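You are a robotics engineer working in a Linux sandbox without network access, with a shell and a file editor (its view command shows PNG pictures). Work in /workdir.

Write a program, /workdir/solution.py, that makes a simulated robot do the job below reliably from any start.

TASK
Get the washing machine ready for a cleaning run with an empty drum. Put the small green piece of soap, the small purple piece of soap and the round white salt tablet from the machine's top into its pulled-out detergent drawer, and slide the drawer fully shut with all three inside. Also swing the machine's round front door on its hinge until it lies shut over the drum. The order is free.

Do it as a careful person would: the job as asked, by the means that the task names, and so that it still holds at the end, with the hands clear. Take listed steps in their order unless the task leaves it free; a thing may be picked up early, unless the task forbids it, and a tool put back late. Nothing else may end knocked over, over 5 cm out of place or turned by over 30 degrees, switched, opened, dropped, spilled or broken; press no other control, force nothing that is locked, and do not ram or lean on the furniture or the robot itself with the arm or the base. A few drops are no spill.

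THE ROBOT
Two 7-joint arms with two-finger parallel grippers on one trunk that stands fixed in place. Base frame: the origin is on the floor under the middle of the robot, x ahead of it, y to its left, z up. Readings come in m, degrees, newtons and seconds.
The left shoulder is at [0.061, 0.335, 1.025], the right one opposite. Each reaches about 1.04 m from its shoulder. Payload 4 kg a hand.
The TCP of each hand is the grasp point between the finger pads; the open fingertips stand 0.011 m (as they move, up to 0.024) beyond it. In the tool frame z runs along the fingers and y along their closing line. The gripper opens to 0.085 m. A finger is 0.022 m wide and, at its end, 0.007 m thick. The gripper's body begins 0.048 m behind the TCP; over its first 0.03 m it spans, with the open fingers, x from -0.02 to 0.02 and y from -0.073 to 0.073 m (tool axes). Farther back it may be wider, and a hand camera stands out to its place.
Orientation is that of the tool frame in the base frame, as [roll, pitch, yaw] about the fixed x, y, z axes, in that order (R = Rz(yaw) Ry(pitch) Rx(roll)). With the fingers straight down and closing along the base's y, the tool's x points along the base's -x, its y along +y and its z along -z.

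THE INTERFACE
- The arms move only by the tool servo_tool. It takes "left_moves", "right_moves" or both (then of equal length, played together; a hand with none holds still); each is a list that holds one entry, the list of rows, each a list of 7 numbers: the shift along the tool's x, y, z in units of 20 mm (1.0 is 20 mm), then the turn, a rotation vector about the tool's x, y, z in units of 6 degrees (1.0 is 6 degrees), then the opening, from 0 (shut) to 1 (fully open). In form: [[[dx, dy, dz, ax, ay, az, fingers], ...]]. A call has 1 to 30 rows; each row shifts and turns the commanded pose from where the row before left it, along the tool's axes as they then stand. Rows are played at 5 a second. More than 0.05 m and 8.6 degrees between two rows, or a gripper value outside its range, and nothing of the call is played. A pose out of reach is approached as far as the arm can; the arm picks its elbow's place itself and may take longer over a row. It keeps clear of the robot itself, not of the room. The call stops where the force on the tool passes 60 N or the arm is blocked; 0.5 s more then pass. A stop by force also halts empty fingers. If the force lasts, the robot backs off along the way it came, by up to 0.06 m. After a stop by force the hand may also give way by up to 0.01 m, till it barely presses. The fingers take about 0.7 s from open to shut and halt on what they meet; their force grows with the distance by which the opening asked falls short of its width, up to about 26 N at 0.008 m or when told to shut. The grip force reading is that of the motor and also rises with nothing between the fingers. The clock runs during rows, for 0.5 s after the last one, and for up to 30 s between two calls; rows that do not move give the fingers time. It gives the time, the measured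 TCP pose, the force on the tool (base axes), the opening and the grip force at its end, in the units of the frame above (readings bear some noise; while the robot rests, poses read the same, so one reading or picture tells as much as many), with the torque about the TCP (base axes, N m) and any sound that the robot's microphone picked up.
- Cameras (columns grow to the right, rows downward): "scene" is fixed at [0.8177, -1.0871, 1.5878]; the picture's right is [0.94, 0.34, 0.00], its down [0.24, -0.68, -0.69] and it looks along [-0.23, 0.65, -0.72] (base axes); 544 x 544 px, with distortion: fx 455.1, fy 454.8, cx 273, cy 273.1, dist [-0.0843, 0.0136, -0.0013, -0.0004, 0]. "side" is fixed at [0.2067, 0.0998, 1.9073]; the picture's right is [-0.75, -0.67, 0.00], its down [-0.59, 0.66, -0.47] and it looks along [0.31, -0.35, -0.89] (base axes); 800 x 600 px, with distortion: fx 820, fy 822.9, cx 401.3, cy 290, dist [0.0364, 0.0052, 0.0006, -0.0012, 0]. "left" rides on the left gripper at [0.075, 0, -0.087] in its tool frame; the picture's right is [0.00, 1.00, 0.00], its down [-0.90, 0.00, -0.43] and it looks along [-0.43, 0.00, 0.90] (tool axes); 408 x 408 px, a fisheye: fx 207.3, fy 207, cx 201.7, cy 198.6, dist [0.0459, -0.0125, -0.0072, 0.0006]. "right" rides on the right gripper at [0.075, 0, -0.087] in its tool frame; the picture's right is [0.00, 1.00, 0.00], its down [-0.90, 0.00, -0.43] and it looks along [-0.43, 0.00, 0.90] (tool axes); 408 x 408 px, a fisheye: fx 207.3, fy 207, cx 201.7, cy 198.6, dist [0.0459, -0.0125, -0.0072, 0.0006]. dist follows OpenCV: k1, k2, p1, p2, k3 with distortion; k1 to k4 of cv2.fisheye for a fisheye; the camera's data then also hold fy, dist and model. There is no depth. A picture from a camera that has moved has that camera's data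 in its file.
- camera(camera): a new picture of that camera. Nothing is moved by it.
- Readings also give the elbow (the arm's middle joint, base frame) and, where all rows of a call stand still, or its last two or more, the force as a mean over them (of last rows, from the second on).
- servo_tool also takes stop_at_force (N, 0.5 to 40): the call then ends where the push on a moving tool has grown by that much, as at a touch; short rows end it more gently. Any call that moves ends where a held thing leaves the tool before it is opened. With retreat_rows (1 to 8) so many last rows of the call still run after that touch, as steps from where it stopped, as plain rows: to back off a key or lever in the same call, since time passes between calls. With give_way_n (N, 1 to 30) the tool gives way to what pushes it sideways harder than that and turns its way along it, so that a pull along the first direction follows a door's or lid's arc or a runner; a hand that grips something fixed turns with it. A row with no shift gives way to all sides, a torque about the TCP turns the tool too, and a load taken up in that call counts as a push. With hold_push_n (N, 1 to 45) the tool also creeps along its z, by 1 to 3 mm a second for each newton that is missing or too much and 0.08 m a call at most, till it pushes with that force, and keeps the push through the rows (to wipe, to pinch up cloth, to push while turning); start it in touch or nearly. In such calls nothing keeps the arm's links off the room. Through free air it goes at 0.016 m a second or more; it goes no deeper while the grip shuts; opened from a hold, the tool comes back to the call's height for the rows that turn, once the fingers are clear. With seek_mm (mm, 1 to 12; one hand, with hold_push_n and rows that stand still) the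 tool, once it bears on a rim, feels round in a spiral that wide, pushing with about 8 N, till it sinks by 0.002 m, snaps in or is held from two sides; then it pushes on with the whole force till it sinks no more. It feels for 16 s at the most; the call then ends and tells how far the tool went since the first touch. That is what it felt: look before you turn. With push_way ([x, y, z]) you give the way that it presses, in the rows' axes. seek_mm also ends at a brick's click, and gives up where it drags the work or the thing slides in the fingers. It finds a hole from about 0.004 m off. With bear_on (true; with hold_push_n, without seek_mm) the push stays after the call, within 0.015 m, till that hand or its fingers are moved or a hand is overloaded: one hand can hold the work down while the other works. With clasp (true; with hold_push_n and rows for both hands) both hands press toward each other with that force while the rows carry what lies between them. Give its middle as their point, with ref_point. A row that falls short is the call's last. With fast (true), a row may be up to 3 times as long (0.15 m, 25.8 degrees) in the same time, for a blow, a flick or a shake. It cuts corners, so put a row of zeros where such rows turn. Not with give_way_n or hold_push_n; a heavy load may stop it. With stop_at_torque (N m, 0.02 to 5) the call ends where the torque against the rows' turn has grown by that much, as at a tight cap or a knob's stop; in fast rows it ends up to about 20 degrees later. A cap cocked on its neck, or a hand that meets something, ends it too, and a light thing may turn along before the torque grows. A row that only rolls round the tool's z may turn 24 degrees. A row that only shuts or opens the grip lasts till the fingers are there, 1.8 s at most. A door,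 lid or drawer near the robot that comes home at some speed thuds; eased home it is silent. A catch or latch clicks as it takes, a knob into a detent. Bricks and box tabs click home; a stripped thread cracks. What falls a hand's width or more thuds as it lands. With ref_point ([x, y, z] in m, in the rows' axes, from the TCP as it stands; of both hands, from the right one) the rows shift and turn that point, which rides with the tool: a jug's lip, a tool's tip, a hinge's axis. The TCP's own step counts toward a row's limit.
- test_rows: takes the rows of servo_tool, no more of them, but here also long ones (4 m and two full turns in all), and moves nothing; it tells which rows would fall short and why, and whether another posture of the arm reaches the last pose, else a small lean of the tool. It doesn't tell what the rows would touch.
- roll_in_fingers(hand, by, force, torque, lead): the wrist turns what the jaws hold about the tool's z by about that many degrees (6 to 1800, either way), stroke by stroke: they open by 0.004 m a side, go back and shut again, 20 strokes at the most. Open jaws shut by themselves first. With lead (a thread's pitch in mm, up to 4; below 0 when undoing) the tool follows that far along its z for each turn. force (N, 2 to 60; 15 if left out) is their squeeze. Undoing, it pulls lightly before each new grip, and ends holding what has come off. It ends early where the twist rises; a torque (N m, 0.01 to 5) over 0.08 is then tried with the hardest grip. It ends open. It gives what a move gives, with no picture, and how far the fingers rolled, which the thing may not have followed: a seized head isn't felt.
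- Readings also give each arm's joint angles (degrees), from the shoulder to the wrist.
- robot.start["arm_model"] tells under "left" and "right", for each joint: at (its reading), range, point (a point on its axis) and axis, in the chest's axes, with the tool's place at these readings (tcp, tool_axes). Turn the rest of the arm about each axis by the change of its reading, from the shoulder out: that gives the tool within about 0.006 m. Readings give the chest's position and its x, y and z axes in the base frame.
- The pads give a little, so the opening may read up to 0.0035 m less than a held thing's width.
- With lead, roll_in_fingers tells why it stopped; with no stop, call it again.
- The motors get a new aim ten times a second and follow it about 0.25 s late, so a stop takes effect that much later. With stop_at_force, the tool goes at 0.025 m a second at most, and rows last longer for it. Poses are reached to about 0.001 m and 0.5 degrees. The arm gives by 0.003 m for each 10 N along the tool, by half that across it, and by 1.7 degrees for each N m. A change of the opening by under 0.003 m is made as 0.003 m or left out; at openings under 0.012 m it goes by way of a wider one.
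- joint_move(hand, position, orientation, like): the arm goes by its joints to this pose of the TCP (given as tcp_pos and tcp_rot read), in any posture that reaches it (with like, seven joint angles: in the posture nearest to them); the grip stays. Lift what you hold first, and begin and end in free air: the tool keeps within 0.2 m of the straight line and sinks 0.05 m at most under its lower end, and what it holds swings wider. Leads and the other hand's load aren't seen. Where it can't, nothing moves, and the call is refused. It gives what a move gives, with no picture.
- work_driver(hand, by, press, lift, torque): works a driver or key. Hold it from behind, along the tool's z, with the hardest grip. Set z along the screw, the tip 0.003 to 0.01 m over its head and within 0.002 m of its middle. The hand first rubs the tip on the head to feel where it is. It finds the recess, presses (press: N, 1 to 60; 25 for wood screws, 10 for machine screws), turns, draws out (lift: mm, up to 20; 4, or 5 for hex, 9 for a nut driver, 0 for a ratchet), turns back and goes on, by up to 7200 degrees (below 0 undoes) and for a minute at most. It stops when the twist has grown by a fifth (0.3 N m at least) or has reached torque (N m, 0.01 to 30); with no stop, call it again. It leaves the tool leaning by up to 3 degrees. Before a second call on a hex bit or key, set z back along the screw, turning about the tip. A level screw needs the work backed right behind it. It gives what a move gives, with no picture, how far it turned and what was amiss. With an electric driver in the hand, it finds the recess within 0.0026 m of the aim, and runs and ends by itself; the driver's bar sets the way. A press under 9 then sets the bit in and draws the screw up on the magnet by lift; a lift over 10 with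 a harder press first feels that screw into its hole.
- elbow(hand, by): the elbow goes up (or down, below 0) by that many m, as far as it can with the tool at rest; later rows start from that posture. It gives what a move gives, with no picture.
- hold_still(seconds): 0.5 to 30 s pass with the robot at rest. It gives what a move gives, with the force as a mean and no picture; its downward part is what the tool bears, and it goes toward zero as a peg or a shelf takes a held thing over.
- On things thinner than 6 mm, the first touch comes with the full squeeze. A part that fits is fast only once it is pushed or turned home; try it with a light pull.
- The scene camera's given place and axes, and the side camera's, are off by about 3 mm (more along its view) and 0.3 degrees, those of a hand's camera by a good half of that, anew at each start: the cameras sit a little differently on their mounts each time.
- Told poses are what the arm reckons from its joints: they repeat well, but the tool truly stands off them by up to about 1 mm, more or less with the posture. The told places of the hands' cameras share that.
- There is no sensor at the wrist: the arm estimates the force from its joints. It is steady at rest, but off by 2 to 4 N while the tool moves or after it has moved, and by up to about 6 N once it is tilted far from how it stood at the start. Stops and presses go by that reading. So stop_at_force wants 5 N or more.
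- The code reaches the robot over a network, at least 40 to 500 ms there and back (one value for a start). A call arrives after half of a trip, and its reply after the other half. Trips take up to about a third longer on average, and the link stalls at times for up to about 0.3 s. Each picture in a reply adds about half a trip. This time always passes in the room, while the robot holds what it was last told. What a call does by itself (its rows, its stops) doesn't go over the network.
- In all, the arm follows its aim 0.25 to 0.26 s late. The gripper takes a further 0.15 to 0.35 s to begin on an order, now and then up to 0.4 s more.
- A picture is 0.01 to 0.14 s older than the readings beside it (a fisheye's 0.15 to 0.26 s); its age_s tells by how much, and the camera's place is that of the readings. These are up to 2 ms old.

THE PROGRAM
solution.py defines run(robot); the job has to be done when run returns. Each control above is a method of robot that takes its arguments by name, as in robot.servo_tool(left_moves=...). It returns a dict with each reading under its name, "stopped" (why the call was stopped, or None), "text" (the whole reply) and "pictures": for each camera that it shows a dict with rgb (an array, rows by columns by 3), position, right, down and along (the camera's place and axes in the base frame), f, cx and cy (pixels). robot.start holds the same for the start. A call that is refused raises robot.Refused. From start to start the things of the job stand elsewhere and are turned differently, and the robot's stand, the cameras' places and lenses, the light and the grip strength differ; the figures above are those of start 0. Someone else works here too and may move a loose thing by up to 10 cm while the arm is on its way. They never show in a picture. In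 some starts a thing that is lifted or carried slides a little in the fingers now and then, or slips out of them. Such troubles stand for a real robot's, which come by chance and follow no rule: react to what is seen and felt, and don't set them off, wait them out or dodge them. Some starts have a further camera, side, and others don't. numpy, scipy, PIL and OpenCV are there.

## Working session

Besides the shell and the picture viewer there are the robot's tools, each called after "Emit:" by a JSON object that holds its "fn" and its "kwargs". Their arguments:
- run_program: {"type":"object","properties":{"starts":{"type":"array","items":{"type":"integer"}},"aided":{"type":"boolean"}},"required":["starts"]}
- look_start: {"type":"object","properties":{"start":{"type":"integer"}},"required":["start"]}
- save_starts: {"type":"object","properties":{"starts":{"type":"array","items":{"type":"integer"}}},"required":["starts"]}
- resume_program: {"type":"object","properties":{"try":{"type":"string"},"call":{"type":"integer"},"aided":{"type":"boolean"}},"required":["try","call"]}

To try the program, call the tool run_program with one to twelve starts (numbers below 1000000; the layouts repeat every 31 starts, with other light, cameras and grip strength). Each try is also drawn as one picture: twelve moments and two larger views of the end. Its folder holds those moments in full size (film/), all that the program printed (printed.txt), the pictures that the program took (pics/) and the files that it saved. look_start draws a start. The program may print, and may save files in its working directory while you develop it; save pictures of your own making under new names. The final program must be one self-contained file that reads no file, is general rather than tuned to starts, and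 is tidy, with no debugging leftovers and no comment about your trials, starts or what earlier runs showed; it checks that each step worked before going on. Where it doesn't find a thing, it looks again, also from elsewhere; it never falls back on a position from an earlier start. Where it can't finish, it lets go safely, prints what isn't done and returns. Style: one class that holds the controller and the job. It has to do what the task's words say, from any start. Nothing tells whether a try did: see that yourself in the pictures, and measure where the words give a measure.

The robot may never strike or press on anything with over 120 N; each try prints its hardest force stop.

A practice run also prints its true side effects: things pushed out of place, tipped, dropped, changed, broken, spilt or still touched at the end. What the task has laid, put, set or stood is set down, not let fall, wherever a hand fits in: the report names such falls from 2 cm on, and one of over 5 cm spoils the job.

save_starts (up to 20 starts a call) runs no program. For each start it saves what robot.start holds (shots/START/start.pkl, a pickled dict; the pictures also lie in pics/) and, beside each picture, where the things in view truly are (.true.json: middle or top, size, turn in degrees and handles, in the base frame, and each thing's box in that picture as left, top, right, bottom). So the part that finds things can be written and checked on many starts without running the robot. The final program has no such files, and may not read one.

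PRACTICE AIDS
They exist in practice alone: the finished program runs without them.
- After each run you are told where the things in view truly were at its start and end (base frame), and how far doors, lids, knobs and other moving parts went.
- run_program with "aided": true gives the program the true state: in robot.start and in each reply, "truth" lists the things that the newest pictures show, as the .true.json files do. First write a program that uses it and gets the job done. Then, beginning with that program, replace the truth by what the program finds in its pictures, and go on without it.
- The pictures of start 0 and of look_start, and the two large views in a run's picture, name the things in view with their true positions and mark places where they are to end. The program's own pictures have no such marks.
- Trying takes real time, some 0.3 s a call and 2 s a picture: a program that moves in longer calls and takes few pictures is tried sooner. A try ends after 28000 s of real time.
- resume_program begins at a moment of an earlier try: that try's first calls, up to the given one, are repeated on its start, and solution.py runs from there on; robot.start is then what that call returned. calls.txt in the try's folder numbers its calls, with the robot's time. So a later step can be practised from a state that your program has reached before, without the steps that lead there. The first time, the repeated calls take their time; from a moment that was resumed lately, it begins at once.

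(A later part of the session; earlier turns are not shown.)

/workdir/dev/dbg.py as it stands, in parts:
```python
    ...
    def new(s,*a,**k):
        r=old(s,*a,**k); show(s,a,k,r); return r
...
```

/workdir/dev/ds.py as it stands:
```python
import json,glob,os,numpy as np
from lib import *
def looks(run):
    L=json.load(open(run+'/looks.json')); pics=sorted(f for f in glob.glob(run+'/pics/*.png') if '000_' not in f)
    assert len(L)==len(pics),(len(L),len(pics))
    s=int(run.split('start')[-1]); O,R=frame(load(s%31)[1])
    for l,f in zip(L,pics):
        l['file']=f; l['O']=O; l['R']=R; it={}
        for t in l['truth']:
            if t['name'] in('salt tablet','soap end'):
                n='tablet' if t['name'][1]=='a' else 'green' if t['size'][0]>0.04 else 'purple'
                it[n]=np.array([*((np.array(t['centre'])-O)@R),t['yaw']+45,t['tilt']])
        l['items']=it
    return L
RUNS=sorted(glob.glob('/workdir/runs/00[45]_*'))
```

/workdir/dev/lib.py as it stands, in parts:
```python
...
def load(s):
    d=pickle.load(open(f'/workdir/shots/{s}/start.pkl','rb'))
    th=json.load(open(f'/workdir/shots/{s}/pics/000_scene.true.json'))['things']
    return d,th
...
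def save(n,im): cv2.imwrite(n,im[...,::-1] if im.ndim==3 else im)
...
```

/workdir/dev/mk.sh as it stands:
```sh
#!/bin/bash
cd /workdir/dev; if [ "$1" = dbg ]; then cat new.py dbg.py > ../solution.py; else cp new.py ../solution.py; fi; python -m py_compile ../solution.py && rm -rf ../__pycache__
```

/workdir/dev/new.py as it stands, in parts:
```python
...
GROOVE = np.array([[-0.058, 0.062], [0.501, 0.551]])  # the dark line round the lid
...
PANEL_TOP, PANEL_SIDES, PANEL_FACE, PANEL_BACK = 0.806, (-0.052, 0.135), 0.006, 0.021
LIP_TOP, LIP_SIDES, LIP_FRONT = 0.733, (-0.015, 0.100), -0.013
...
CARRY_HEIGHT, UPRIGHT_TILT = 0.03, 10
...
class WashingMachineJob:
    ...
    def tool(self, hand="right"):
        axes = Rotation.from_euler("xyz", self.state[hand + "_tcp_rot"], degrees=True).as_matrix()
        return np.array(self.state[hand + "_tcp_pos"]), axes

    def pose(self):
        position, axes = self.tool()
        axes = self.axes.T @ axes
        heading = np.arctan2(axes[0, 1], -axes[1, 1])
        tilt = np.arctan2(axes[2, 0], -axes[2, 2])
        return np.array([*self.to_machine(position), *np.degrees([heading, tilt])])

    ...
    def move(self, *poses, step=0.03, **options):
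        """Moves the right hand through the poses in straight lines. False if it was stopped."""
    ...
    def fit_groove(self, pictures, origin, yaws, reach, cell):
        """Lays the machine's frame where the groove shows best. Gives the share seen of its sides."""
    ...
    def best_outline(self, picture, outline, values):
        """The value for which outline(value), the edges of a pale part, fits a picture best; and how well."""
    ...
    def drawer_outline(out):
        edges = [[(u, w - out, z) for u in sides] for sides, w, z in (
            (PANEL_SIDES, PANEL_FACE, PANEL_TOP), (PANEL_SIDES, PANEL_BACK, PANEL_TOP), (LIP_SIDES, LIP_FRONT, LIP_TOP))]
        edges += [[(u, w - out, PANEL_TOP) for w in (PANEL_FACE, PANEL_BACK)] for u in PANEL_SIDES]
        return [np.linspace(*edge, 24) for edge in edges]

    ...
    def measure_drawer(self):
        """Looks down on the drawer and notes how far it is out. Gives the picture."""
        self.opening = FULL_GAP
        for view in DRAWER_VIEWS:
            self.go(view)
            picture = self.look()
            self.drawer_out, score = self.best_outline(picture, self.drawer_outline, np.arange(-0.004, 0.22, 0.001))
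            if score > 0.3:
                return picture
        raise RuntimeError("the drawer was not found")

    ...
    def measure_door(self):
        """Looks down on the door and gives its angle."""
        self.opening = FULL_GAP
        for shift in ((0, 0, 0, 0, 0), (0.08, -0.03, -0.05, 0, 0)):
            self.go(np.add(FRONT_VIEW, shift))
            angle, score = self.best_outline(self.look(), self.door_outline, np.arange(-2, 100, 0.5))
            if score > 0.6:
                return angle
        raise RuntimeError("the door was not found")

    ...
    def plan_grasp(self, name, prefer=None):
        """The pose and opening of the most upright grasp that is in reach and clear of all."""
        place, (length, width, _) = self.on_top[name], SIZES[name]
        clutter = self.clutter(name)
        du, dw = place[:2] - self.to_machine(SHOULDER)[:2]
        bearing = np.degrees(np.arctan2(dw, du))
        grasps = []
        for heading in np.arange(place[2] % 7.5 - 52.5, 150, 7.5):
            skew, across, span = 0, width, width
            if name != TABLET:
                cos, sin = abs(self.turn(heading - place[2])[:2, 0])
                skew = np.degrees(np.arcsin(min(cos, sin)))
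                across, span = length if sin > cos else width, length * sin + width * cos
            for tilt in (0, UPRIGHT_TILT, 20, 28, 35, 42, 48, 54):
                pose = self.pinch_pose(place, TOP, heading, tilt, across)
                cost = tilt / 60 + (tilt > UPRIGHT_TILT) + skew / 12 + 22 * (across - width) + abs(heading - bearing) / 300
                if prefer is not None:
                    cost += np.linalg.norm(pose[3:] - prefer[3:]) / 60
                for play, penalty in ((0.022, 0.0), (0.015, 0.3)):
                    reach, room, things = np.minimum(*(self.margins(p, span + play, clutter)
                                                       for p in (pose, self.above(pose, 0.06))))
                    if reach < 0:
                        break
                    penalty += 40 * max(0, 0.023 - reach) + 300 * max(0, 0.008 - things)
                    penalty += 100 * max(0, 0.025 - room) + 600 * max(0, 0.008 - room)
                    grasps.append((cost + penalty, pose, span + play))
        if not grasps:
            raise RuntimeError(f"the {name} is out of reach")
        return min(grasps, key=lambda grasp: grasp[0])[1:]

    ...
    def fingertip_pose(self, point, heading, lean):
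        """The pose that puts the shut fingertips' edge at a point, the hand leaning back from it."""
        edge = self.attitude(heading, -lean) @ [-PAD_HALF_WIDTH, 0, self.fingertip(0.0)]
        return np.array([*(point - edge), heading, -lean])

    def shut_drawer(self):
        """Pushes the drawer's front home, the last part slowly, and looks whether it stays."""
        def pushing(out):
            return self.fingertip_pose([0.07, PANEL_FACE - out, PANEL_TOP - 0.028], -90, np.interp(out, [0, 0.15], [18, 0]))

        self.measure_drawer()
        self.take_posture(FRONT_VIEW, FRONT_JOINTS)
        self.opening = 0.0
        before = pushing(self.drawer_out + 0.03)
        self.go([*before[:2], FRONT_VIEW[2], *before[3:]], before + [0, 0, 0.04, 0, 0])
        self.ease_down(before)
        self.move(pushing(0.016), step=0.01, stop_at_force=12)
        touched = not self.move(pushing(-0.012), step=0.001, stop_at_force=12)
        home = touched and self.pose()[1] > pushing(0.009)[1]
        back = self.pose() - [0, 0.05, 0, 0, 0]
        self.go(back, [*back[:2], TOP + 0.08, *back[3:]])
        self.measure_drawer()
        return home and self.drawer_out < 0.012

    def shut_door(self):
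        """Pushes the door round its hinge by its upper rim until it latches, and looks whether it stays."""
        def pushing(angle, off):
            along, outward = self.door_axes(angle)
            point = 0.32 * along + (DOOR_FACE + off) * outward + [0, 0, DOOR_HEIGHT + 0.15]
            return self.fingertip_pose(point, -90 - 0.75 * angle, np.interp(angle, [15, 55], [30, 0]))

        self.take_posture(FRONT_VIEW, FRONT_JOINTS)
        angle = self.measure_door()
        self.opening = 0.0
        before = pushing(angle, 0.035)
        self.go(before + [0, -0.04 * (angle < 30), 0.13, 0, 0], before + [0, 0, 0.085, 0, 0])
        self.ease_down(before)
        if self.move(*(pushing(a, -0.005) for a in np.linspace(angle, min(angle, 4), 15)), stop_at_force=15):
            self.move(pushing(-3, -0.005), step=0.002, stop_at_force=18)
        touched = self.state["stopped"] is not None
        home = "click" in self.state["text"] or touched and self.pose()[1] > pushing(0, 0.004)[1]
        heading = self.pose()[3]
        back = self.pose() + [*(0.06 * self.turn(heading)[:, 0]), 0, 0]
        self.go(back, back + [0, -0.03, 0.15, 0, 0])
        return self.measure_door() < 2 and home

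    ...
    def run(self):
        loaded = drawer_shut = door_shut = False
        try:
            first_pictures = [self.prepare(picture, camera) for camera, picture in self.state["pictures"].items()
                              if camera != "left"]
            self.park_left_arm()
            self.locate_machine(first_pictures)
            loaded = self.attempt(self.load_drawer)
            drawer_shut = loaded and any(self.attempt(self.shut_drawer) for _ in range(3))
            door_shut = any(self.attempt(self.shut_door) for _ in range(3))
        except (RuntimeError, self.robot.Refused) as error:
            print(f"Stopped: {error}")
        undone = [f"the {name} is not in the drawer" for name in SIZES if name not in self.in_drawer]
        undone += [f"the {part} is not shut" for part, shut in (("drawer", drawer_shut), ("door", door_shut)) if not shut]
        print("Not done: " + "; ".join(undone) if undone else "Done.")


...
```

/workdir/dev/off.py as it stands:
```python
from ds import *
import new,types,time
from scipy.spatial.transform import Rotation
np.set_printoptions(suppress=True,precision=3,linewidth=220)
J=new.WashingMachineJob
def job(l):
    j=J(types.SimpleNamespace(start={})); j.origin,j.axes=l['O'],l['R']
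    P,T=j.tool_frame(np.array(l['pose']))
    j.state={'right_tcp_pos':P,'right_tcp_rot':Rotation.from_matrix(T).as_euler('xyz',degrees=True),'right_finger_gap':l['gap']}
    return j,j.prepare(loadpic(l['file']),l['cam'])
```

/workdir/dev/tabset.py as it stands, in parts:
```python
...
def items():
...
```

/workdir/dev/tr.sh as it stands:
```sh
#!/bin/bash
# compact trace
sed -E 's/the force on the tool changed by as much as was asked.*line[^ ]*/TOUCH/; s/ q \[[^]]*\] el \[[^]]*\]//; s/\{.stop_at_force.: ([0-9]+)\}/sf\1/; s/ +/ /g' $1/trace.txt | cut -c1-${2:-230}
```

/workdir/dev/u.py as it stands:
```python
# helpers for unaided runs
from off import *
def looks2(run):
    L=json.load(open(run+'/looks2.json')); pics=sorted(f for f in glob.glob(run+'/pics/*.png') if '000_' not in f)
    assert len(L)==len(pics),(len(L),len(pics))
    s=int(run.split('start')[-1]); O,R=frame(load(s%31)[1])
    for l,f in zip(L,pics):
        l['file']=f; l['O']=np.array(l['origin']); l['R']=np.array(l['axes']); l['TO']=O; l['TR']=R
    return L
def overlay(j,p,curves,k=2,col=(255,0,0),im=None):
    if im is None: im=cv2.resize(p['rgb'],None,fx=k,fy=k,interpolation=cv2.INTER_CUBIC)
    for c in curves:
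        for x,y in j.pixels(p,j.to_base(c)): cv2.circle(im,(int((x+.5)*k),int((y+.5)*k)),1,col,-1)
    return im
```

```bash
cd /workdir/dev; ./tr.sh ../runs/012_start204 190 | sed -n '/LOOK 14/,$p'; cat t5.py; cat dbg.py
```

```text
LOOK 14 measure_drawer
outline drawer_outline [0.154 1.1582]
 play t 162.4 [ 0.1701 -0.2202 0.8992 -100.25 0. ] gap 0.0851 F [-2.1, -0.7, 0.0] 
 posture t 162.4 [ 0.1701 -0.2202 0.8992 -100.25 0. ] gap 0.0851 F [-2.1, -0.7, 0.0] 
 play t 164.4 [ 0.0696 -0.1897 0.8421 -89.7502 0.1 ] gap 0.0 F [-0.4, 0.2, -0.5] 
 play sf8 t 166.8 [ 0.0705 -0.1894 0.8025 -89.85 0. ] gap 0.0 F [-2.0, 0.9, 2.7] 
 play sf12 t 173.9 [ 0.0699 -0.0267 0.798 -90.1061 -16.3001] gap 0.0 F [-1.3, -1.2, 1.0] 
 play sf12 t 178.9 [ 0.0698 -0.0151 0.7982 -90.25 -17.2 ] gap 0.0 F [-1.5, -0.8, -1.1] stopped in row 21 (right hand): TOUCH as far along as the tool got heard: thud
 play t 181.1 [ 0.0714 -0.0658 0.9297 -90.1802 -17.6 ] gap 0.0 F [-1.7, -0.6, -0.6] 
 play t 184.4 [-0.0016 -0.0698 0.9297 0.2986 14.9001] gap 0.0851 F [-2.7, -2.2, 1.4] 
LOOK 15 measure_drawer
outline drawer_outline [0.003 0.9428]
 play t 189.7 [ 0.1704 -0.22 0.8991 -100.1498 -0.1 ] gap 0.0851 F [-2.0, -1.2, 0.2] 
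 posture t 189.7 [ 0.1704 -0.22 0.8991 -100.1498 -0.1 ] gap 0.0851 F [-2.0, -1.2, 0.2] 
 play t 190.6 [ 0.1698 -0.2198 0.9005 -99.95 -0.1 ] gap 0.0851 F [-1.6, -0.7, 0.2] 
LOOK 16 measure_door
outline door_outline [59.5 1.5764]
 play t 194.9 [ 0.1067 -0.3123 0.6993 -134.35 0.1 ] gap 0.0 F [-0.3, 0.7, 0.6] 
 play sf8 t 199.2 [ 0.1093 -0.31 0.6143 -134.95 0. ] gap 0.0 F [-1.0, 0.2, -0.6] 
 play sf15 t 213.6 [ 0.316 -0.0593 0.6063 -93.05 -30.0002] gap 0.0 F [0.1, -1.6, 1.3] 
 play sf18 t 217.7 [ 0.3196 -0.0419 0.6061 -88.85 -29.8 ] gap 0.0 F [-0.3, -3.1, 1.2] stopped in row 17 (right hand): TOUCH as far along as the tool got heard: click
 play t 220.0 [ 0.3185 -0.1325 0.756 -88.7503 -30.1002] gap 0.0 F [0.0, 1.2, -1.2] 
 play t 222.4 [ 0.1699 -0.2197 0.8999 -99.8535 -0.5 ] gap 0.0847 F [-0.3, 1.3, -1.0] 
LOOK 17 measure_door
outline door_outline [2. 1.0251]
 play t 225.0 [ 0.1704 -0.2205 0.8998 -100.249 0.3 ] gap 0.0847 F [-2.4, 0.0, -2.1] 
 posture t 225.0 [ 0.1704 -0.2205 0.8998 -100.249 0.3 ] gap 0.0847 F [-2.4, 0.0, -2.1] 
 play t 226.0 [ 0.1703 -0.2205 0.8998 -99.851 0.2 ] gap 0.0847 F [0.6, -1.1, -0.9] 
LOOK 18 measure_door
outline door_outline [2.5 1.0199]
 play t 230.6 [ 0.3167 -0.0899 0.6907 -91.7997 -30.2 ] gap 0.0 F [0.1, -1.8, -0.9] 
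 play sf8 t 235.1 [ 0.3175 -0.0909 0.6046 -91.85 -30.2 ] gap 0.0 F [-0.3, -0.2, -0.2] 
 play sf15 t 240.3 [ 0.3185 -0.0505 0.6059 -91.8491 -29.7002] gap 0.0 F [0.3, -0.2, -0.5] 
 play sf18 t 243.6 [ 0.3201 -0.0421 0.605 -89.3515 -29.5001] gap 0.0 F [-2.4, -0.9, -0.7] stopped in row 13 (right hand): TOUCH as far along as the tool got
 play t 246.1 [ 0.3204 -0.1328 0.7551 -89.0002 -30.1 ] gap 0.0 F [0.6, -1.8, 0.0] 
 play t 248.4 [ 0.1699 -0.2198 0.8999 -99.9507 -0.2 ] gap 0.0851 F [1.2, -0.8, 0.9] 
LOOK 19 measure_door
outline door_outline [1.5 0.9964]
from u import *
import sys
L=looks2('/workdir/runs/'+sys.argv[1]); ims=[]
for i in map(int,sys.argv[2:]):
    j,p=job(L[i]); im=cv2.resize(p['rgb'],(612,612),interpolation=cv2.INTER_CUBIC)
    c=cv2.findContours(cv2.resize((p['valid']>0).astype(np.uint8),(612,612)),cv2.RETR_LIST,cv2.CHAIN_APPROX_NONE)[0]; cv2.drawContours(im,c,-1,(255,0,0),1)
    cv2.putText(im,'%d %s'%(i,L[i]['tag']),(5,15),0,.5,(255,255,0),1); ims.append(im)
while len(ims)%3: ims.append(0*ims[0])
save('m.png',np.vstack([np.hstack(ims[i:i+3]) for i in range(0,len(ims),3)]))


import json as _json
_J=WashingMachineJob; _log=[]; _f=open('trace.txt','w')
np.set_printoptions(suppress=True,precision=4,linewidth=220)
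def _w(*a): print(*a,file=_f,flush=True)
def _wrap(name,show):
    old=getattr(_J,name)
    def new(s,*a,**k):
        r=old(s,*a,**k); show(s,a,k,r); return r
    setattr(_J,name,new)
def _st(s):
    if s.origin is None: return (s.state['stopped'],)
    h=[l for l in s.state.get('text','').split('\n') if 'heard' in l or 'leant' in l]
    return ('t',s.state['time'],s.pose() if s.origin is not None else '','gap',s.gap(),'F',s.state['right_wrist_force'],'q',[round(x) for x in s.state['right_joint angles']],'el',s.to_machine(s.state['right_elbow']).round(2),s.state['stopped'] or '',*h)
def _look(s,a,k,r):
    import sys
    _log.append(dict(tag=sys._getframe(2).f_code.co_name,cam=(a or['right'])[0],gap=s.gap(),pose=list(s.pose()),origin=list(s.origin),axes=s.axes.tolist(),out=s.drawer_out)); _json.dump(_log,open('looks2.json','w')); _w('LOOK',len(_log)-1,_log[-1]['tag'])
_wrap('look',_look)
_wrap('play',lambda s,a,k,r:_w('  play',k or '',*_st(s)))
_wrap('set_fingers',lambda s,a,k,r:_w('  fingers',a,s.gap(),s.state['right_gripper_force']))
_wrap('take_posture',lambda s,a,k,r:_w('  posture',*_st(s)))
_wrap('fit_groove',lambda s,a,k,r:_w('groove',s.origin,np.degrees(np.arctan2(s.axes[1,0],s.axes[0,0])).round(2),r))
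_wrap('best_outline',lambda s,a,k,r:_w('outline',a[1].__name__,np.round(r,4)))
_wrap('find_soap',lambda s,a,k,r:_w('find',a[1],a[3],round(r[0],2),r[1]))
_wrap('find_tablet',lambda s,a,k,r:_w('find tablet',a[2],round(r[0],2),r[1]))
_wrap('plan_grasp',lambda s,a,k,r:_w('plan',a[0],r[0],np.round(r[1:],4),s.margins(r[0],r[1],s.clutter(a[0]))))
_wrap('lower',lambda s,a,k,r:_w('lowered',round(r,4)))
_wrap('recover',lambda s,a,k,r:_w('RECOVERED'))
```

```bash
cd /workdir/dev; ls ../runs/013_start210; cat u.py | head -60; cat > fe.py <<'E'
import json,glob,re,sys,numpy as np
for d in sorted(glob.glob('/workdir/runs/01[1-9]_start*')):
    try: L=json.load(open(d+'/looks2.json'))
    except: continue
    o=np.array(L[-1]['origin']); A=np.array(L[-1]['axes'])
    t=open(d+'/trace.txt').read()
    fs=[f for f in glob.glob(d+'/*') if not f.endswith(('png','film','pics'))]
    print(d.split('/')[-1],o.round(4),np.degrees(np.arctan2(A[1,0],A[0,0])).round(2), re.findall(r'groove.*',t)[-1][-32:])
E
python fe.py
```

```text
calls.txt
film
film.png
looks2.json
pics
printed.txt
solution.py
trace.txt
# helpers for unaided runs
from off import *
def looks2(run):
    L=json.load(open(run+'/looks2.json')); pics=sorted(f for f in glob.glob(run+'/pics/*.png') if '000_' not in f)
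    assert len(L)==len(pics),(len(L),len(pics))
    s=int(run.split('start')[-1]); O,R=frame(load(s%31)[1])
    for l,f in zip(L,pics):
        l['file']=f; l['O']=np.array(l['origin']); l['R']=np.array(l['axes']); l['TO']=O; l['TR']=R
    return L
def overlay(j,p,curves,k=2,col=(255,0,0),im=None):
    if im is None: im=cv2.resize(p['rgb'],None,fx=k,fy=k,interpolation=cv2.INTER_CUBIC)
    for c in curves:
        for x,y in j.pixels(p,j.to_base(c)): cv2.circle(im,(int((x+.5)*k),int((y+.5)*k)),1,col,-1)
    return im
011_start101 [ 0.451  -0.2087  0.    ] -44.0 .0 [0.467  0.1768 0.2955 0.3463]
011_start102 [ 0.5273 -0.2059  0.    ] -44.75 75 [0.7378 0.1564 0.8082 0.4601]
011_start110 [ 0.528  -0.2052  0.    ] -45.0 .0 [0.6451 0.1231 0.8114 0.4703]
011_start118 [ 0.4566 -0.2766  0.    ] -44.5 .5 [0.5447 0.2575 0.6299 0.369 ]
011_start121 [ 0.4912 -0.167   0.    ] -45.0 .0 [0.7095 0.     0.6964 0.3295]
011_start139 [ 0.4525 -0.2625  0.    ] -46.0 .0 [0.6845 0.     0.4461 0.3107]
011_start158 [ 0.5273 -0.2003  0.    ] -45.0 .0 [0.6685 0.     0.6046 0.3766]
011_start99 [ 0.5266 -0.1996  0.    ] -44.75 75 [0.7428 0.3219 0.8561 0.4456]
012_start187 [ 0.523  -0.2003  0.    ] -45.25 25 [0.7485 0.     0.743  0.453 ]
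012_start188 [ 0.4537 -0.2059  0.    ] -44.75 75 [0.6209 0.0808 0.7822 0.4464]
012_start191 [ 0.5251 -0.2024  0.    ] -45.25 25 [0.7322 0.0303 0.7238 0.4598]
012_start193 [ 0.5287 -0.2003  0.    ] -45.0 .0 [0.7282 0.     0.7542 0.4181]
012_start196 [ 0.4551 -0.2017  0.    ] -45.0 .0 [0.7097 0.0439 0.8049 0.4421]
012_start197 [ 0.458  -0.2017  0.    ] -44.75 75 [0.7444 0.0182 0.8086 0.4495]
012_start198 [ 0.4566 -0.2002  0.    ] -45.25 25 [0.7546 0.2885 0.8321 0.4825]
012_start202 [ 0.4905 -0.1663  0.    ] -45.25 25 [0.7322 0.0004 0.5221 0.4262]
012_start204 [ 0.4898 -0.1614  0.    ] -45.25 25 [0.6792 0.     0.4268 0.354 ]
012_start205 [ 0.4567 -0.2017  0.    ] -45.5 .5 [0.7141 0.     0.4954 0.3454]
012_start206 [ 0.5238 -0.1953  0.    ] -45.5 .5 [0.6894 0.     0.4245 0.2961]
012_start207 [ 0.4544 -0.2024  0.    ] -45.0 .0 [0.7219 0.     0.6761 0.3424]
013_start186 [ 0.5258 -0.2695  0.    ] -45.0 .0 [0.741  0.0216 0.7964 0.4244]
013_start190 [ 0.4912 -0.1684  0.    ] -45.0 .0 [0.7107 0.3806 0.6759 0.4207]
013_start208 [ 0.4544 -0.2038  0.    ] -45.0 .0 [0.6277 0.     0.6715 0.4045]
013_start209 [ 0.4537 -0.2031  0.    ] -45.0 .0 [0.7262 0.0084 0.7913 0.4443]
013_start210 [ 0.4509 -0.2073  0.    ] -44.5 .5 [0.7044 0.1104 0.7717 0.457 ]
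013_start212 [ 0.5251 -0.2024  0.    ] -45.25 25 [0.7491 0.     0.7842 0.4375]
013_start215 [ 0.4554 -0.1903  0.    ] -46.0 .0 [0.5228 0.     0.3626 0.2078]
013_start216 [ 0.453  -0.2717  0.    ] -45.0 .0 [0.726  0.0002 0.5882 0.3515]
```

```bash
cd /workdir/dev; cat off.py; cat > t6.py <<'E'
from u import *
import sys
ims=[]
for run in sys.argv[1:]:
    L=looks2('/workdir/runs/'+run); l=L[0]
    j,p=job(L[1]); O,R=j.origin,j.axes
    j,p=job(l)
    G=np.array(new.GROOVE) if 'new' in globals() else GROOVE
    cs=[(G[0,0],G[0,1]),(G[1,0],G[0,1]),(G[1,0],G[1,1]),(G[0,0],G[1,1])]
    curves=[np.linspace([*cs[i],0.85],[*cs[(i+1)%4],0.85],25) for i in range(4)]
    j.origin,j.axes=l['TO'],l['TR']; im=overlay(j,p,curves,k=2,col=(0,255,0))
    j.origin,j.axes=O,R; im=overlay(j,p,curves,k=2,col=(255,0,0),im=im)
    print(run,(O-l['TO'])@l['TR'],p['rgb'].shape,p['f'],p['cx'],p['cy'])
    ims.append(im)
save('m.png',np.hstack(ims))
E
python t6.py 013_start215 013_start210
```

```text
from ds import *
import new,types,time
from scipy.spatial.transform import Rotation
np.set_printoptions(suppress=True,precision=3,linewidth=220)
J=new.WashingMachineJob
def job(l):
    j=J(types.SimpleNamespace(start={})); j.origin,j.axes=l['O'],l['R']
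    P,T=j.tool_frame(np.array(l['pose']))
    j.state={'right_tcp_pos':P,'right_tcp_rot':Rotation.from_matrix(T).as_euler('xyz',degrees=True),'right_finger_gap':l['gap']}
    return j,j.prepare(loadpic(l['file']),l['cam'])
013_start215 [-0.009  0.008  0.   ] (408, 408, 3) 207.3 201.7 198.6
013_start210 [ 0.001 -0.008  0.   ] (408, 408, 3) 207.3 201.7 198.6
```

View /workdir/dev/m.png

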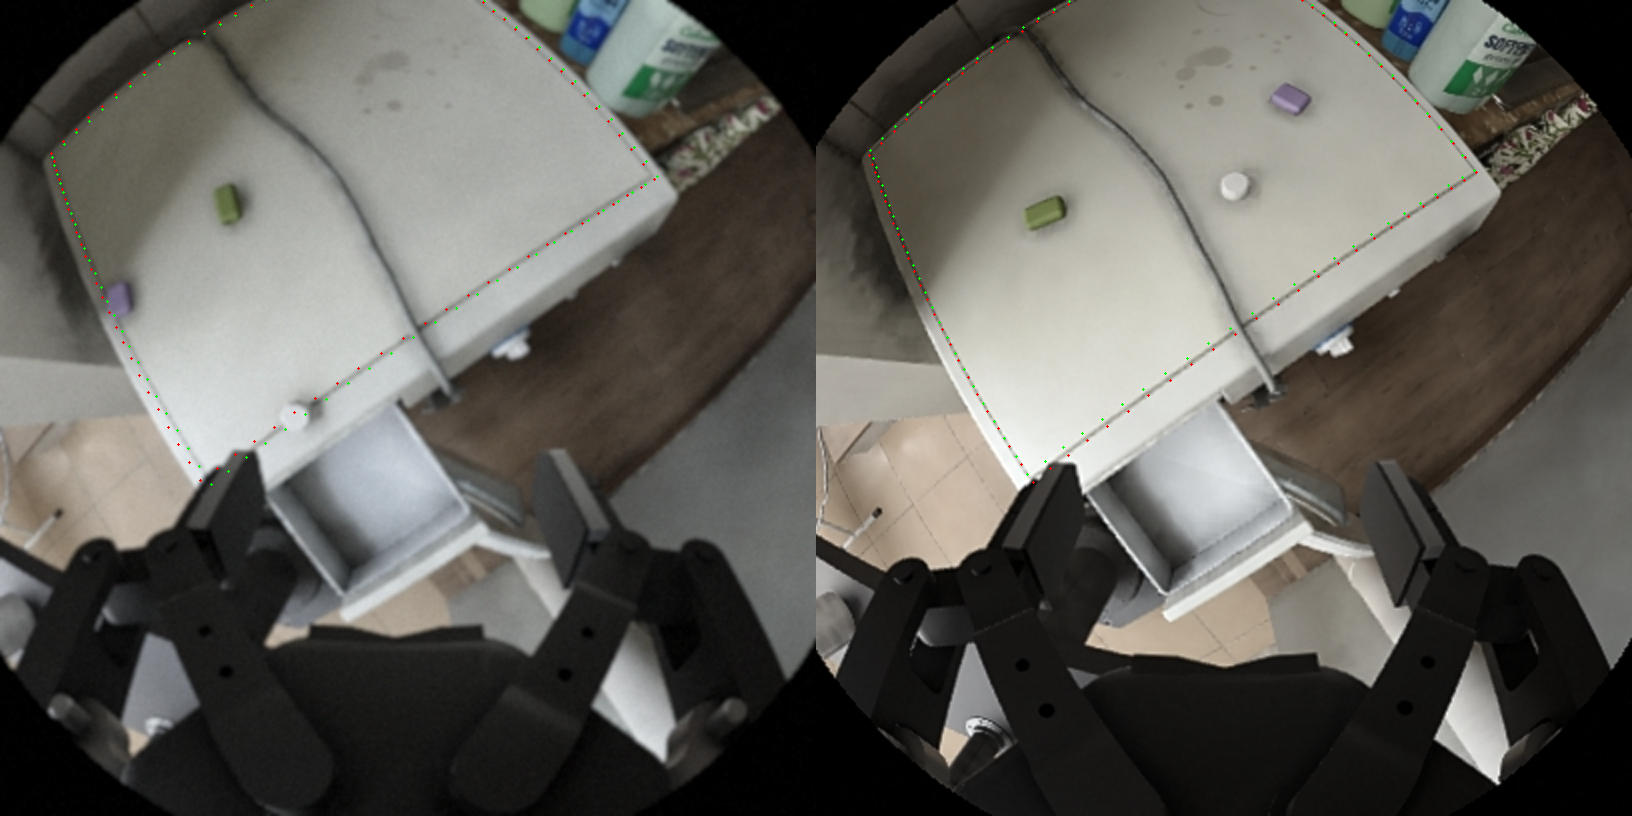

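```bash
cd /workdir/dev; cat > t7.py <<'E'
from u import *
import glob
from multiprocessing import Pool
def f(run):
    L=looks2(run); l=L[0]; O,R=L[1]['O'],L[1]['R']
    j,p=job(l)
    P,T=j.tool(); told=(p['position']-P)@T
    out=[]
    for dz in np.arange(-0.012,0.0121,0.003):
        q=dict(p,position=p['position']+[0,0,dz])
        yaw=np.degrees(np.arctan2(R[1,0],R[0,0]))
        sh=j.fit_groove([q],O,yaw+np.arange(-1.25,1.3,.25),0.016,0.001)
        out.append((np.sqrt(sh.clip(0)).sum(),dz,j.origin,j.axes,sh))
    b=max(out,key=lambda x:x[0])
    err=lambda O,R:np.r_[(O+R@[0.04,0,0]-l['TO']-l['TR']@[0.04,0,0])@l['TR'][:,:2]*1000,np.degrees(np.arctan2(R[1,0],R[0,0])-np.arctan2(l['TR'][1,0],l['TR'][0,0]))]
    return run[-12:],told*1000,err(O,R),err(b[2],b[3]),b[1],b[4]
np.set_printoptions(suppress=True,precision=2,linewidth=220)
with Pool() as P: rs=P.map(f,sorted(glob.glob('/workdir/runs/01[1-3]_start*')))
for r in rs: print(*r[:4],round(r[4]*1000),r[5])
print(np.sqrt(np.mean([r[2]**2 for r in rs],0)),np.sqrt(np.mean([r[3]**2 for r in rs],0)))
E
nproc; time python t7.py
```

```text
2
011_start101 [ 73.93   0.88 -88.05] [ 1.22 -7.62  1.  ] [-1.78 -3.32 -0.  ] 3 [0.63 0.34 0.75 0.51]
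011_start102 [ 73.76   0.96 -87.97] [ 3.67 -3.11  0.25] [ 3.67 -3.11  0.25] 0 [0.74 0.16 0.81 0.46]
011_start110 [ 74.56  -1.55 -87.43] [ 2.95 -1.58 -0.  ] [ 2.95 -1.58 -0.  ] 0 [0.65 0.12 0.81 0.47]
011_start118 [ 76.5   -1.04 -86.79] [ 3.68 -2.52  0.5 ] [ 1.68  1.13 -0.  ] 3 [0.77 0.37 0.85 0.51]
011_start121 [ 76.1    0.56 -86.99] [ 0.86 -0.58 -0.  ] [ 9.87 -1.36  0.25] -12 [0.66 0.04 0.76 0.49]
011_start139 [ 76.01  -0.39 -86.7 ] [-9.23  3.58 -1.  ] [ 2.76  1.83 -0.5 ] -12 [0.67 0.05 0.65 0.36]
011_start158 [ 74.23  -1.29 -87.85] [-1.05  1.42 -0.  ] [-1.05  1.42 -0.  ] 0 [0.67 0.   0.6  0.38]
/011_start99 [ 74.02  -0.26 -88.24] [-1.34  0.89  0.25] [-1.34  0.89  0.25] 0 [0.74 0.32 0.86 0.45]
012_start187 [ 74.92  -1.39 -87.42] [-3.33 -2.46 -0.25] [-1.32 -5.1   0.25] 3 [0.72 0.26 0.67 0.47]
012_start188 [ 73.86   1.63 -87.7 ] [ 1.87 -4.91  0.25] [ 1.86 -1.91  0.25] 3 [0.75 0.13 0.75 0.43]
012_start191 [ 74.42   1.78 -87.6 ] [-1.05 -1.75 -0.25] [-1.05 -1.75 -0.25] 0 [0.74 0.03 0.72 0.46]
012_start193 [ 75.81  -1.24 -86.89] [-0.05  2.42 -0.  ] [8.95 1.64 0.25] -12 [0.65 0.01 0.7  0.43]
012_start196 [ 75.78   0.63 -86.91] [-0.85 -0.37 -0.  ] [-0.85 -0.37 -0.  ] 0 [0.71 0.05 0.81 0.44]
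012_start197 [ 76.32  -0.93 -86.67] [1.15 1.8  0.25] [1.15 1.8  0.25] 0 [0.75 0.02 0.81 0.45]
012_start198 [ 76.43  -0.94 -86.62] [-0.85  1.46 -0.25] [-0.85  1.46 -0.25] 0 [0.76 0.29 0.83 0.48]
012_start202 [ 76.15   1.31 -86.74] [-0.13 -0.74 -0.25] [ 2.88 -2.38  0.25] 3 [0.74 0.24 0.81 0.49]
012_start204 [ 75.34   1.16 -86.89] [-4.14  2.26 -0.25] [7.87 0.66 0.25] -12 [0.64 0.03 0.65 0.33]
012_start205 [ 74.86   1.96 -87.62] [ 0.25  0.36 -0.5 ] [ 4.25 -0.29 -0.  ] 6 [0.77 0.22 0.7  0.44]
012_start206 [ 76.    -0.19 -86.74] [-6.32  1.39 -0.5 ] [ 5.68 -1.26 -0.  ] -12 [0.71 0.03 0.71 0.49]
012_start207 [ 73.69   0.77 -88.  ] [-0.85 -1.37 -0.  ] [ 8.15 -0.37 -0.  ] -12 [0.63 0.01 0.69 0.43]
013_start186 [ 74.21  -1.24 -87.54] [-2.55  0.92 -0.  ] [-2.55  0.92 -0.  ] 0 [0.74 0.02 0.8  0.42]
013_start190 [ 74.15   0.14 -87.45] [ 1.86 -1.58 -0.  ] [ 1.88 -5.4   0.25] -3 [0.71 0.37 0.78 0.5 ]
013_start208 [ 73.77   0.12 -87.74] [ 0.15 -2.37 -0.  ] [ 0.15 -2.37 -0.  ] 0 [0.63 0.   0.67 0.4 ]
013_start209 [ 74.7    1.93 -87.53] [-0.14 -3.08 -0.  ] [-0.14 -3.08 -0.  ] 0 [0.73 0.01 0.79 0.44]
013_start210 [ 73.41   0.27 -87.81] [ 0.89 -7.71  0.5 ] [ 0.89 -7.71  0.5 ] 0 [0.71 0.11 0.77 0.46]
013_start212 [ 75.58   1.33 -87.18] [-0.33 -2.46 -0.25] [ 7.67 -3.28 -0.  ] -12 [0.71 0.04 0.76 0.38]
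013_start215 [ 76.14   0.8  -86.75] [-8.69  7.1  -1.  ] [ 6.29  3.56 -0.25] -12 [0.6  0.01 0.7  0.32]
013_start216 [ 74.43  -1.29 -87.5 ] [-2.34 -1.88 -0.  ] [ 0.66 -2.69  0.25] 3 [0.73 0.   0.6  0.36]
[3.24 3.19 0.41] [4.32 2.78 0.22]
real	1m46.001s
user	2m40.200s
sys	0m24.364s
```

```bash
cd /workdir/dev; for r in 013_start209 013_start212 012_start187 013_start186; do echo == $r; ./tr.sh ../runs/$r 200 | grep -v "^find .* 0.72 \|outline\|groove\|posture" | grep -B7 -A8 RECOVERED | cut -c1-170; done
```

```text
== 013_start209
 play t 100.2 [ 0.3015 0.2757 0.912 62.3933 27.8001] gap 0.058 F [1.8, -0.1, -0.4] 
 play sf8 t 102.6 [ 0.307 0.2821 0.8771 61.8468 27.9 ] gap 0.058 F [2.1, -0.2, 0.2] 
 fingers (0.0,) 0.036 26.1
 play t 106.0 [ 0.307 0.282 0.9077 61.8468 27.9 ] gap 0.036 F [1.5, 0.1, 0.0] 
 play t 109.1 [ 0.0554 0.1147 0.9052 61.8578 28.3003] gap 0.0248 F [3.0, -0.2, -0.6] stopped in row 11 (right hand): the held thing left the tool; the commanded pose is n
 play t 112.2 [ 0.0484 0.1019 0.9635 61.8582 28.2003] gap 0.0 F [1.9, -1.0, -0.5] 
 play t 114.6 [ 0.1203 -0.0009 1.1 54.7845 25.0001] gap 0.0 F [1.1, 0.2, 0.0] 
RECOVERED
 play t 117.0 [-0.0001 -0.0699 0.9289 0.1739 15.1 ] gap 0.0852 F [0.9, -0.4, -0.2] 
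LOOK 10 measure_drawer
 play t 121.2 [ 0.1208 -0.0004 1.1007 54.9 25.1 ] gap 0.0852 F [2.2, -1.2, -0.1] 
LOOK 11 survey_top
find purple soap 0.85 0.87 [ 0.0985 0.1477 148. ]
plan purple soap [ 0.0985 0.1477 0.8746 58. 0. ] [0.058] [0.116 0.1733 0.0523]
 play t 125.6 [ 0.0983 0.147 0.9333 58.0007 -0.4 ] gap 0.058 F [1.4, 2.1, 0.6] 
LOOK 12 line_up
find purple soap 0.85 0.0 None
 play t 128.7 [ 0.0979 0.1458 0.9932 58. -0.1 ] gap 0.058 F [0.9, 2.1, -1.3] 
 play t 130.9 [ 0.1204 0.0005 1.1004 55.1577 25. ] gap 0.058 F [0.9, -0.5, -1.5] 
RECOVERED
 play t 133.3 [-0.0004 -0.0691 0.9303 -0.1739 15.1 ] gap 0.0852 F [2.4, -0.2, -0.9] 
LOOK 13 measure_drawer
 play t 137.6 [ 0.1204 -0.0002 1.1005 54.8 25. ] gap 0.0852 F [-0.4, 1.9, -0.8] 
LOOK 14 survey_top
find purple soap 0.85 0.81 [ 0.0402 0.2189 152. ]
plan purple soap [ 0.0402 0.2189 0.8746 62. 0. ] [0.058] [0.0769 0.0962 0.1074]
 play t 142.6 [ 0.0403 0.22 0.9348 61.9 0. ] gap 0.058 F [1.3, 0.5, -0.4] 
LOOK 15 line_up
== 013_start212
plan green soap [ 0.0913 0.1753 0.8771 14. 10. ] [0.047] [0.0639 0.1254 0.0784]
 play t 59.8 [ 0.0882 0.1746 0.9124 14.05 10. ] gap 0.0468 F [-1.9, 0.3, 0.7] 
 play sf8 t 62.0 [ 0.0909 0.1754 0.8767 14.15 10. ] gap 0.0468 F [2.0, -1.2, 1.8] 
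 fingers (0.0,) 0.025 43.6
 play t 64.5 [ 0.0908 0.1752 0.9072 13.75 10. ] gap 0.0 F [0.2, 0.1, 2.3] stopped in row 2 (right hand): the held thing left the tool; the commanded pose is now the measu
 play t 67.3 [ 0.0856 0.1739 0.9664 13.65 10. ] gap 0.0 F [-0.2, -0.1, -0.9] 
 play t 69.6 [ 0.12 0.0001 1.1006 55.0076 25.1 ] gap 0.0 F [0.6, 1.9, 0.7] 
RECOVERED
 play t 71.9 [ 0.0001 -0.0705 0.9297 0.0246 14.7 ] gap 0.085 F [-0.3, 0.0, 2.2] 
LOOK 7 measure_drawer
 play t 75.5 [ 0.1196 -0.0002 1.1007 55.0803 25.1005] gap 0.085 F [1.1, 0.2, 3.2] 
LOOK 8 survey_top
find green soap 0.85 0.82 [ 0.0933 0.1766 14. ]
find purple soap 0.85 0.76 [ 0.0425 0.3621 88. ]
plan green soap [ 0.0903 0.1759 0.8771 14. 10. ] [0.047] [0.0637 0.1242 0.0778]
 play t 79.6 [ 0.0847 0.1749 0.9375 13.867 9.8 ] gap 0.0472 F [-1.5, 0.1, 3.9] 
--
 play t 125.7 [ 0.0615 0.1206 0.9106 63.9493 -0.2 ] gap 0.0523 F [-0.9, -1.1, 2.1] 
 play sf8 t 127.8 [ 0.0629 0.1201 0.8745 64.4493 -0.2 ] gap 0.0523 F [0.1, -0.7, 2.5] 
 fingers (0.0,) 0.0296 43.7
 play t 130.7 [ 0.0631 0.1197 0.9047 64.3516 0.3 ] gap 0.0296 F [-0.1, 0.2, 2.1] 
 play t 132.9 [ 0.0519 0.081 0.9049 -0.3507 0.4 ] gap 0.0 F [1.4, 0.1, 1.8] stopped in row 9 (right hand): the held thing left the tool; the commanded pose is now the mea
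 play t 135.7 [ 0.0516 0.081 0.9646 -0.3509 0.5 ] gap 0.0 F [0.8, 0.5, 2.3] 
 play t 138.1 [ 0.1198 -0.0007 1.1005 55.25 25. ] gap 0.0 F [-0.4, -0.3, 0.3] 
RECOVERED
 play t 140.4 [-0.0004 -0.0686 0.93 -0.1241 15. ] gap 0.085 F [1.7, 0.4, 2.5] 
LOOK 14 measure_drawer
 play t 143.8 [ 0.1203 -0.0007 1.0989 54.8919 24.8 ] gap 0.085 F [1.0, -0.2, 0.1] 
LOOK 15 survey_top
find purple soap 0.85 0.85 [ 0.0534 0.09 14. ]
plan purple soap [ 0.0534 0.09 0.8752 14. 0. ] [0.052] [0.1192 0.1746 0.1 ]
 play t 147.5 [ 0.054 0.0903 0.9346 14.15 -0. ] gap 0.0519 F [1.3, 1.1, 2.7] 
LOOK 16 line_up
== 012_start187
find green soap 0.85 0.79 [-0.0418 0.3363 48. ]
plan green soap [ -0.0356 0.3307 0.8745 138. 48. ] [0.065] [0.0237 0.0462 0.1427]
 play t 89.7 [ -0.0176 0.3146 0.9296 138.0984 47.9002] gap 0.0652 F [-0.3, 0.5, 1.4] 
LOOK 9 line_up
find green soap 0.85 0.0 None
 play t 91.8 [ -0.0001 0.2973 0.9849 138.1011 48.1002] gap 0.0652 F [0.6, 0.5, 1.1] 
 play t 95.0 [ 0.1202 -0.0002 1.0998 55.05 25.2 ] gap 0.0652 F [-0.9, 1.5, -0.4] 
RECOVERED
 play t 97.3 [-0.0006 -0.0693 0.9301 -0.25 15.1 ] gap 0.0853 F [-0.1, 2.4, 0.5] 
LOOK 10 measure_drawer
 play t 100.7 [ 0.1201 0.0001 1.099 55.0916 24.6 ] gap 0.0853 F [-0.8, 0.8, -0.9] 
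LOOK 11 survey_top
find green soap 0.85 0.75 [ 0.0374 0.3527 38. ]
plan green soap [ 0.0429 0.3457 0.8735 128. 54. ] [0.065] [0.0144 0.1223 0.072 ]
 play t 105.5 [ 0.0582 0.3246 0.9265 128.2076 53.9004] gap 0.0652 F [0.1, -1.1, 0.5] 
LOOK 12 line_up
== 013_start186
 play t 109.8 [ 0.2857 0.2588 0.9095 81.9668 41.9 ] gap 0.0585 F [-0.5, -2.5, 1.6] 
 play sf8 t 112.0 [ 0.2865 0.2701 0.8752 82.0336 41.9002] gap 0.0585 F [-2.0, -2.4, 2.4] 
 fingers (0.0,) 0.036 29.2
 play t 114.3 [ 0.2868 0.2699 0.9057 81.9667 41.8 ] gap 0.0352 F [-1.7, -2.3, -0.3] 
 play t 114.9 [ 0.2834 0.2671 0.9059 81.4668 41.9 ] gap 0.0 F [-1.9, -2.2, 0.8] stopped in row 1 (right hand): the held thing left the tool; the commanded pose is now the
 play t 117.5 [ 0.2801 0.2458 0.9615 81.4667 41.8 ] gap 0.0 F [-1.2, -1.5, 2.2] 
 play t 120.4 [ 0.1199 -0.0004 1.0998 54.8 25.3 ] gap 0.0 F [-0.8, -1.4, 2.0] 
RECOVERED
 play t 122.6 [-0.0004 -0.0707 0.9302 -0.0514 14.9001] gap 0.0852 F [0.2, -0.3, 1.3] 
LOOK 11 measure_drawer
 play t 126.1 [ 0.1198 -0.0005 1.1003 55.1423 25. ] gap 0.0852 F [-0.9, -1.4, 0.1] 
LOOK 12 survey_top
find purple soap 0.85 0.78 [ 0.2875 0.2846 172. ]
plan purple soap [ 0.2864 0.2765 0.876 82. 42. ] [0.058] [0.0229 0.2109 0.0258]
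 play t 130.6 [ 0.2833 0.2551 0.9316 82.0329 41.9007] gap 0.0585 F [-1.6, -2.3, 0.5] 
LOOK 13 line_up
```

```bash
cd /workdir/dev; cp new.py new_v013.py; python - <<'E'
s=open('new.py').read()
def rep(a,b):
    global s
    assert s.count(a)==1,a
    s=s.replace(a,b)
rep("""        touched = not self.move(pushing(-0.012), step=0.001, stop_at_force=12)
        home = touched and self.pose()[1] > pushing(0.009)[1]
""","""        touched = not self.move(pushing(-0.02), step=0.00125, stop_at_force=12)
        home = touched and self.pose()[1] > pushing(0.015)[1]
""")
rep("self.move(pushing(-3, -0.005), step=0.002, stop_at_force=18)","self.move(pushing(-5, -0.005), step=0.002, stop_at_force=18)")
rep("return self.measure_door() < 2 and home","return self.measure_door() < 4 and home")
rep("np.arange(-0.004, 0.22, 0.001)","np.arange(-0.01, 0.22, 0.001)")
rep("np.arange(-2, 100, 0.5)","np.arange(-3, 100, 0.5)")
rep("""        home = "click" in self.state["text"] or touched and self.pose()[1] > pushing(0, 0.004)[1]
""","""        home = "click" in self.state["text"] or (touched and self.pose()[1] > pushing(0, 0.008)[1])
""")
rep("""        edges = [[(u, w - out, z) for u in sides] for sides, w, z in (
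            (PANEL_SIDES, PANEL_FACE, PANEL_TOP), (PANEL_SIDES, PANEL_BACK, PANEL_TOP), (LIP_SIDES, LIP_FRONT, LIP_TOP))]
        edges += [[(u, w - out, PANEL_TOP) for w in (PANEL_FACE, PANEL_BACK)] for u in PANEL_SIDES]
""","""        \"\"\"The upper edges of the drawer's front panel and of its lip.\"\"\"
        edges = [[(u, w - out, PANEL_TOP) for u in PANEL_SIDES] for w in (PANEL_FACE, PANEL_BACK)]
        edges += [[(u, w - out, PANEL_TOP) for w in (PANEL_FACE, PANEL_BACK)] for u in PANEL_SIDES]
        edges += [[(u, LIP_FRONT - out, LIP_TOP) for u in LIP_SIDES]]
""")
rep("""                cost = tilt / 60 + (tilt > UPRIGHT_TILT) + skew / 12 + 22 * (across - width) + abs(heading - bearing) / 300
""","""                cost = tilt / 60 + (tilt > UPRIGHT_TILT) + abs(heading - bearing) / 300
                cost += skew / 12 + 22 * (across - width)
""")
rep("""            return self.fingertip_pose([0.07, PANEL_FACE - out, PANEL_TOP - 0.028], -90, np.interp(out, [0, 0.15], [18, 0]))
""","""            point = [0.07, PANEL_FACE - out, PANEL_TOP - 0.028]
            return self.fingertip_pose(point, -90, np.interp(out, [0, 0.15], [18, 0]))
""")
rep("""        undone += [f"the {part} is not shut" for part, shut in (("drawer", drawer_shut), ("door", door_shut)) if not shut]
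""","""        undone += [f"the {part} is not shut" for part, shut in {"drawer": drawer_shut, "door": door_shut}.items()
                   if not shut]
""")
rep("        loaded = drawer_shut = door_shut = False\n","        drawer_shut = door_shut = False\n")
open('new.py','w').write(s)
E
awk 'length>120{print FILENAME": "FNR": "length}' new.py; python -m pyflakes new.py 2>&1 | head; python - <<'E'
import re
s=open('/workdir/dev/new.py').read()
for n in sorted(set(re.findall(r'\b[A-Z][A-Z_]{2,}\b',s))):
    if len(re.findall(r'\b'+n+r'\b',s))<2: print('unused?',n)
for n in re.findall(r'def (\w+)',s):
    if len(re.findall(r'\b'+n+r'\b',s))<2: print('unused def',n)
E
grep -n "print\|open(" new.py; ./mk.sh; cmp new.py ../solution.py && echo clean; diff new_v013.py new.py
```

```text
python3.13: No module named pyflakes
unused? INTER_LINEAR
unused? RGB
unused def __init__
796:            print(f"{step.__name__}: {error}")
811:            print(f"Stopped: {error}")
815:        print("Not done: " + "; ".join(undone) if undone else "Done.")
clean
318,319c318,319
<         edges = [[(u, w - out, z) for u in sides] for sides, w, z in (
<             (PANEL_SIDES, PANEL_FACE, PANEL_TOP), (PANEL_SIDES, PANEL_BACK, PANEL_TOP), (LIP_SIDES, LIP_FRONT, LIP_TOP))]
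---
>         """The upper edges of the drawer's front panel and of its lip."""
>         edges = [[(u, w - out, PANEL_TOP) for u in PANEL_SIDES] for w in (PANEL_FACE, PANEL_BACK)]
320a321
>         edges += [[(u, LIP_FRONT - out, LIP_TOP) for u in LIP_SIDES]]
468c469
<             self.drawer_out, score = self.best_outline(picture, self.drawer_outline, np.arange(-0.004, 0.22, 0.001))
---
>             self.drawer_out, score = self.best_outline(picture, self.drawer_outline, np.arange(-0.01, 0.22, 0.001))
495c496
<             angle, score = self.best_outline(self.look(), self.door_outline, np.arange(-2, 100, 0.5))
---
>             angle, score = self.best_outline(self.look(), self.door_outline, np.arange(-3, 100, 0.5))
567c568,569
<                 cost = tilt / 60 + (tilt > UPRIGHT_TILT) + skew / 12 + 22 * (across - width) + abs(heading - bearing) / 300
---
>                 cost = tilt / 60 + (tilt > UPRIGHT_TILT) + abs(heading - bearing) / 300
>                 cost += skew / 12 + 22 * (across - width)
750c752,753
<             return self.fingertip_pose([0.07, PANEL_FACE - out, PANEL_TOP - 0.028], -90, np.interp(out, [0, 0.15], [18, 0]))
---
>             point = [0.07, PANEL_FACE - out, PANEL_TOP - 0.028]
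>             return self.fingertip_pose(point, -90, np.interp(out, [0, 0.15], [18, 0]))
759,760c762,763
<         touched = not self.move(pushing(-0.012), step=0.001, stop_at_force=12)
<         home = touched and self.pose()[1] > pushing(0.009)[1]
---
>         touched = not self.move(pushing(-0.02), step=0.00125, stop_at_force=12)
>         home = touched and self.pose()[1] > pushing(0.015)[1]
780c783
<             self.move(pushing(-3, -0.005), step=0.002, stop_at_force=18)
---
>             self.move(pushing(-5, -0.005), step=0.002, stop_at_force=18)
782c785
<         home = "click" in self.state["text"] or touched and self.pose()[1] > pushing(0, 0.004)[1]
---
>         home = "click" in self.state["text"] or (touched and self.pose()[1] > pushing(0, 0.008)[1])
786c789
<         return self.measure_door() < 2 and home
---
>         return self.measure_door() < 4 and home
798c801
<         loaded = drawer_shut = door_shut = False
---
>         drawer_shut = door_shut = False
810c813,814
<         undone += [f"the {part} is not shut" for part, shut in (("drawer", drawer_shut), ("door", door_shut)) if not shut]
---
>         undone += [f"the {part} is not shut" for part, shut in {"drawer": drawer_shut, "door": door_shut}.items()
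>                    if not shut]
```

```bash
cd /workdir/dev; cat > t8.py <<'E'
from u import *
import glob
from multiprocessing import Pool
def f(run):
    L=looks2(run); out=[]
    dr=[l for l in L if l['tag']=='measure_drawer']; do=[l for l in L if l['tag']=='measure_door']
    for l in (dr[0],dr[-1]):
        j,p=job(l); out+=j.best_outline(p,j.drawer_outline,np.arange(-0.01,0.22,0.001))
    for l in (do[0],do[-1]):
        j,p=job(l); out+=j.best_outline(p,j.door_outline,np.arange(-3,100,0.5))
    return run[-12:],np.array(out)
with Pool() as P: rs=P.map(f,sorted(glob.glob('/workdir/runs/01[1-3]_start*')))
A=np.array([r[1] for r in rs]); print(A.min(0)); print(A.max(0)); print(len(A))
E
python t8.py
```

```text
[ 0.144  1.098 -0.004  0.757 58.5    1.512 -1.5    0.817]
[ 0.157  1.731  0.006  1.436 61.5    1.633  1.5    1.408]
28
```

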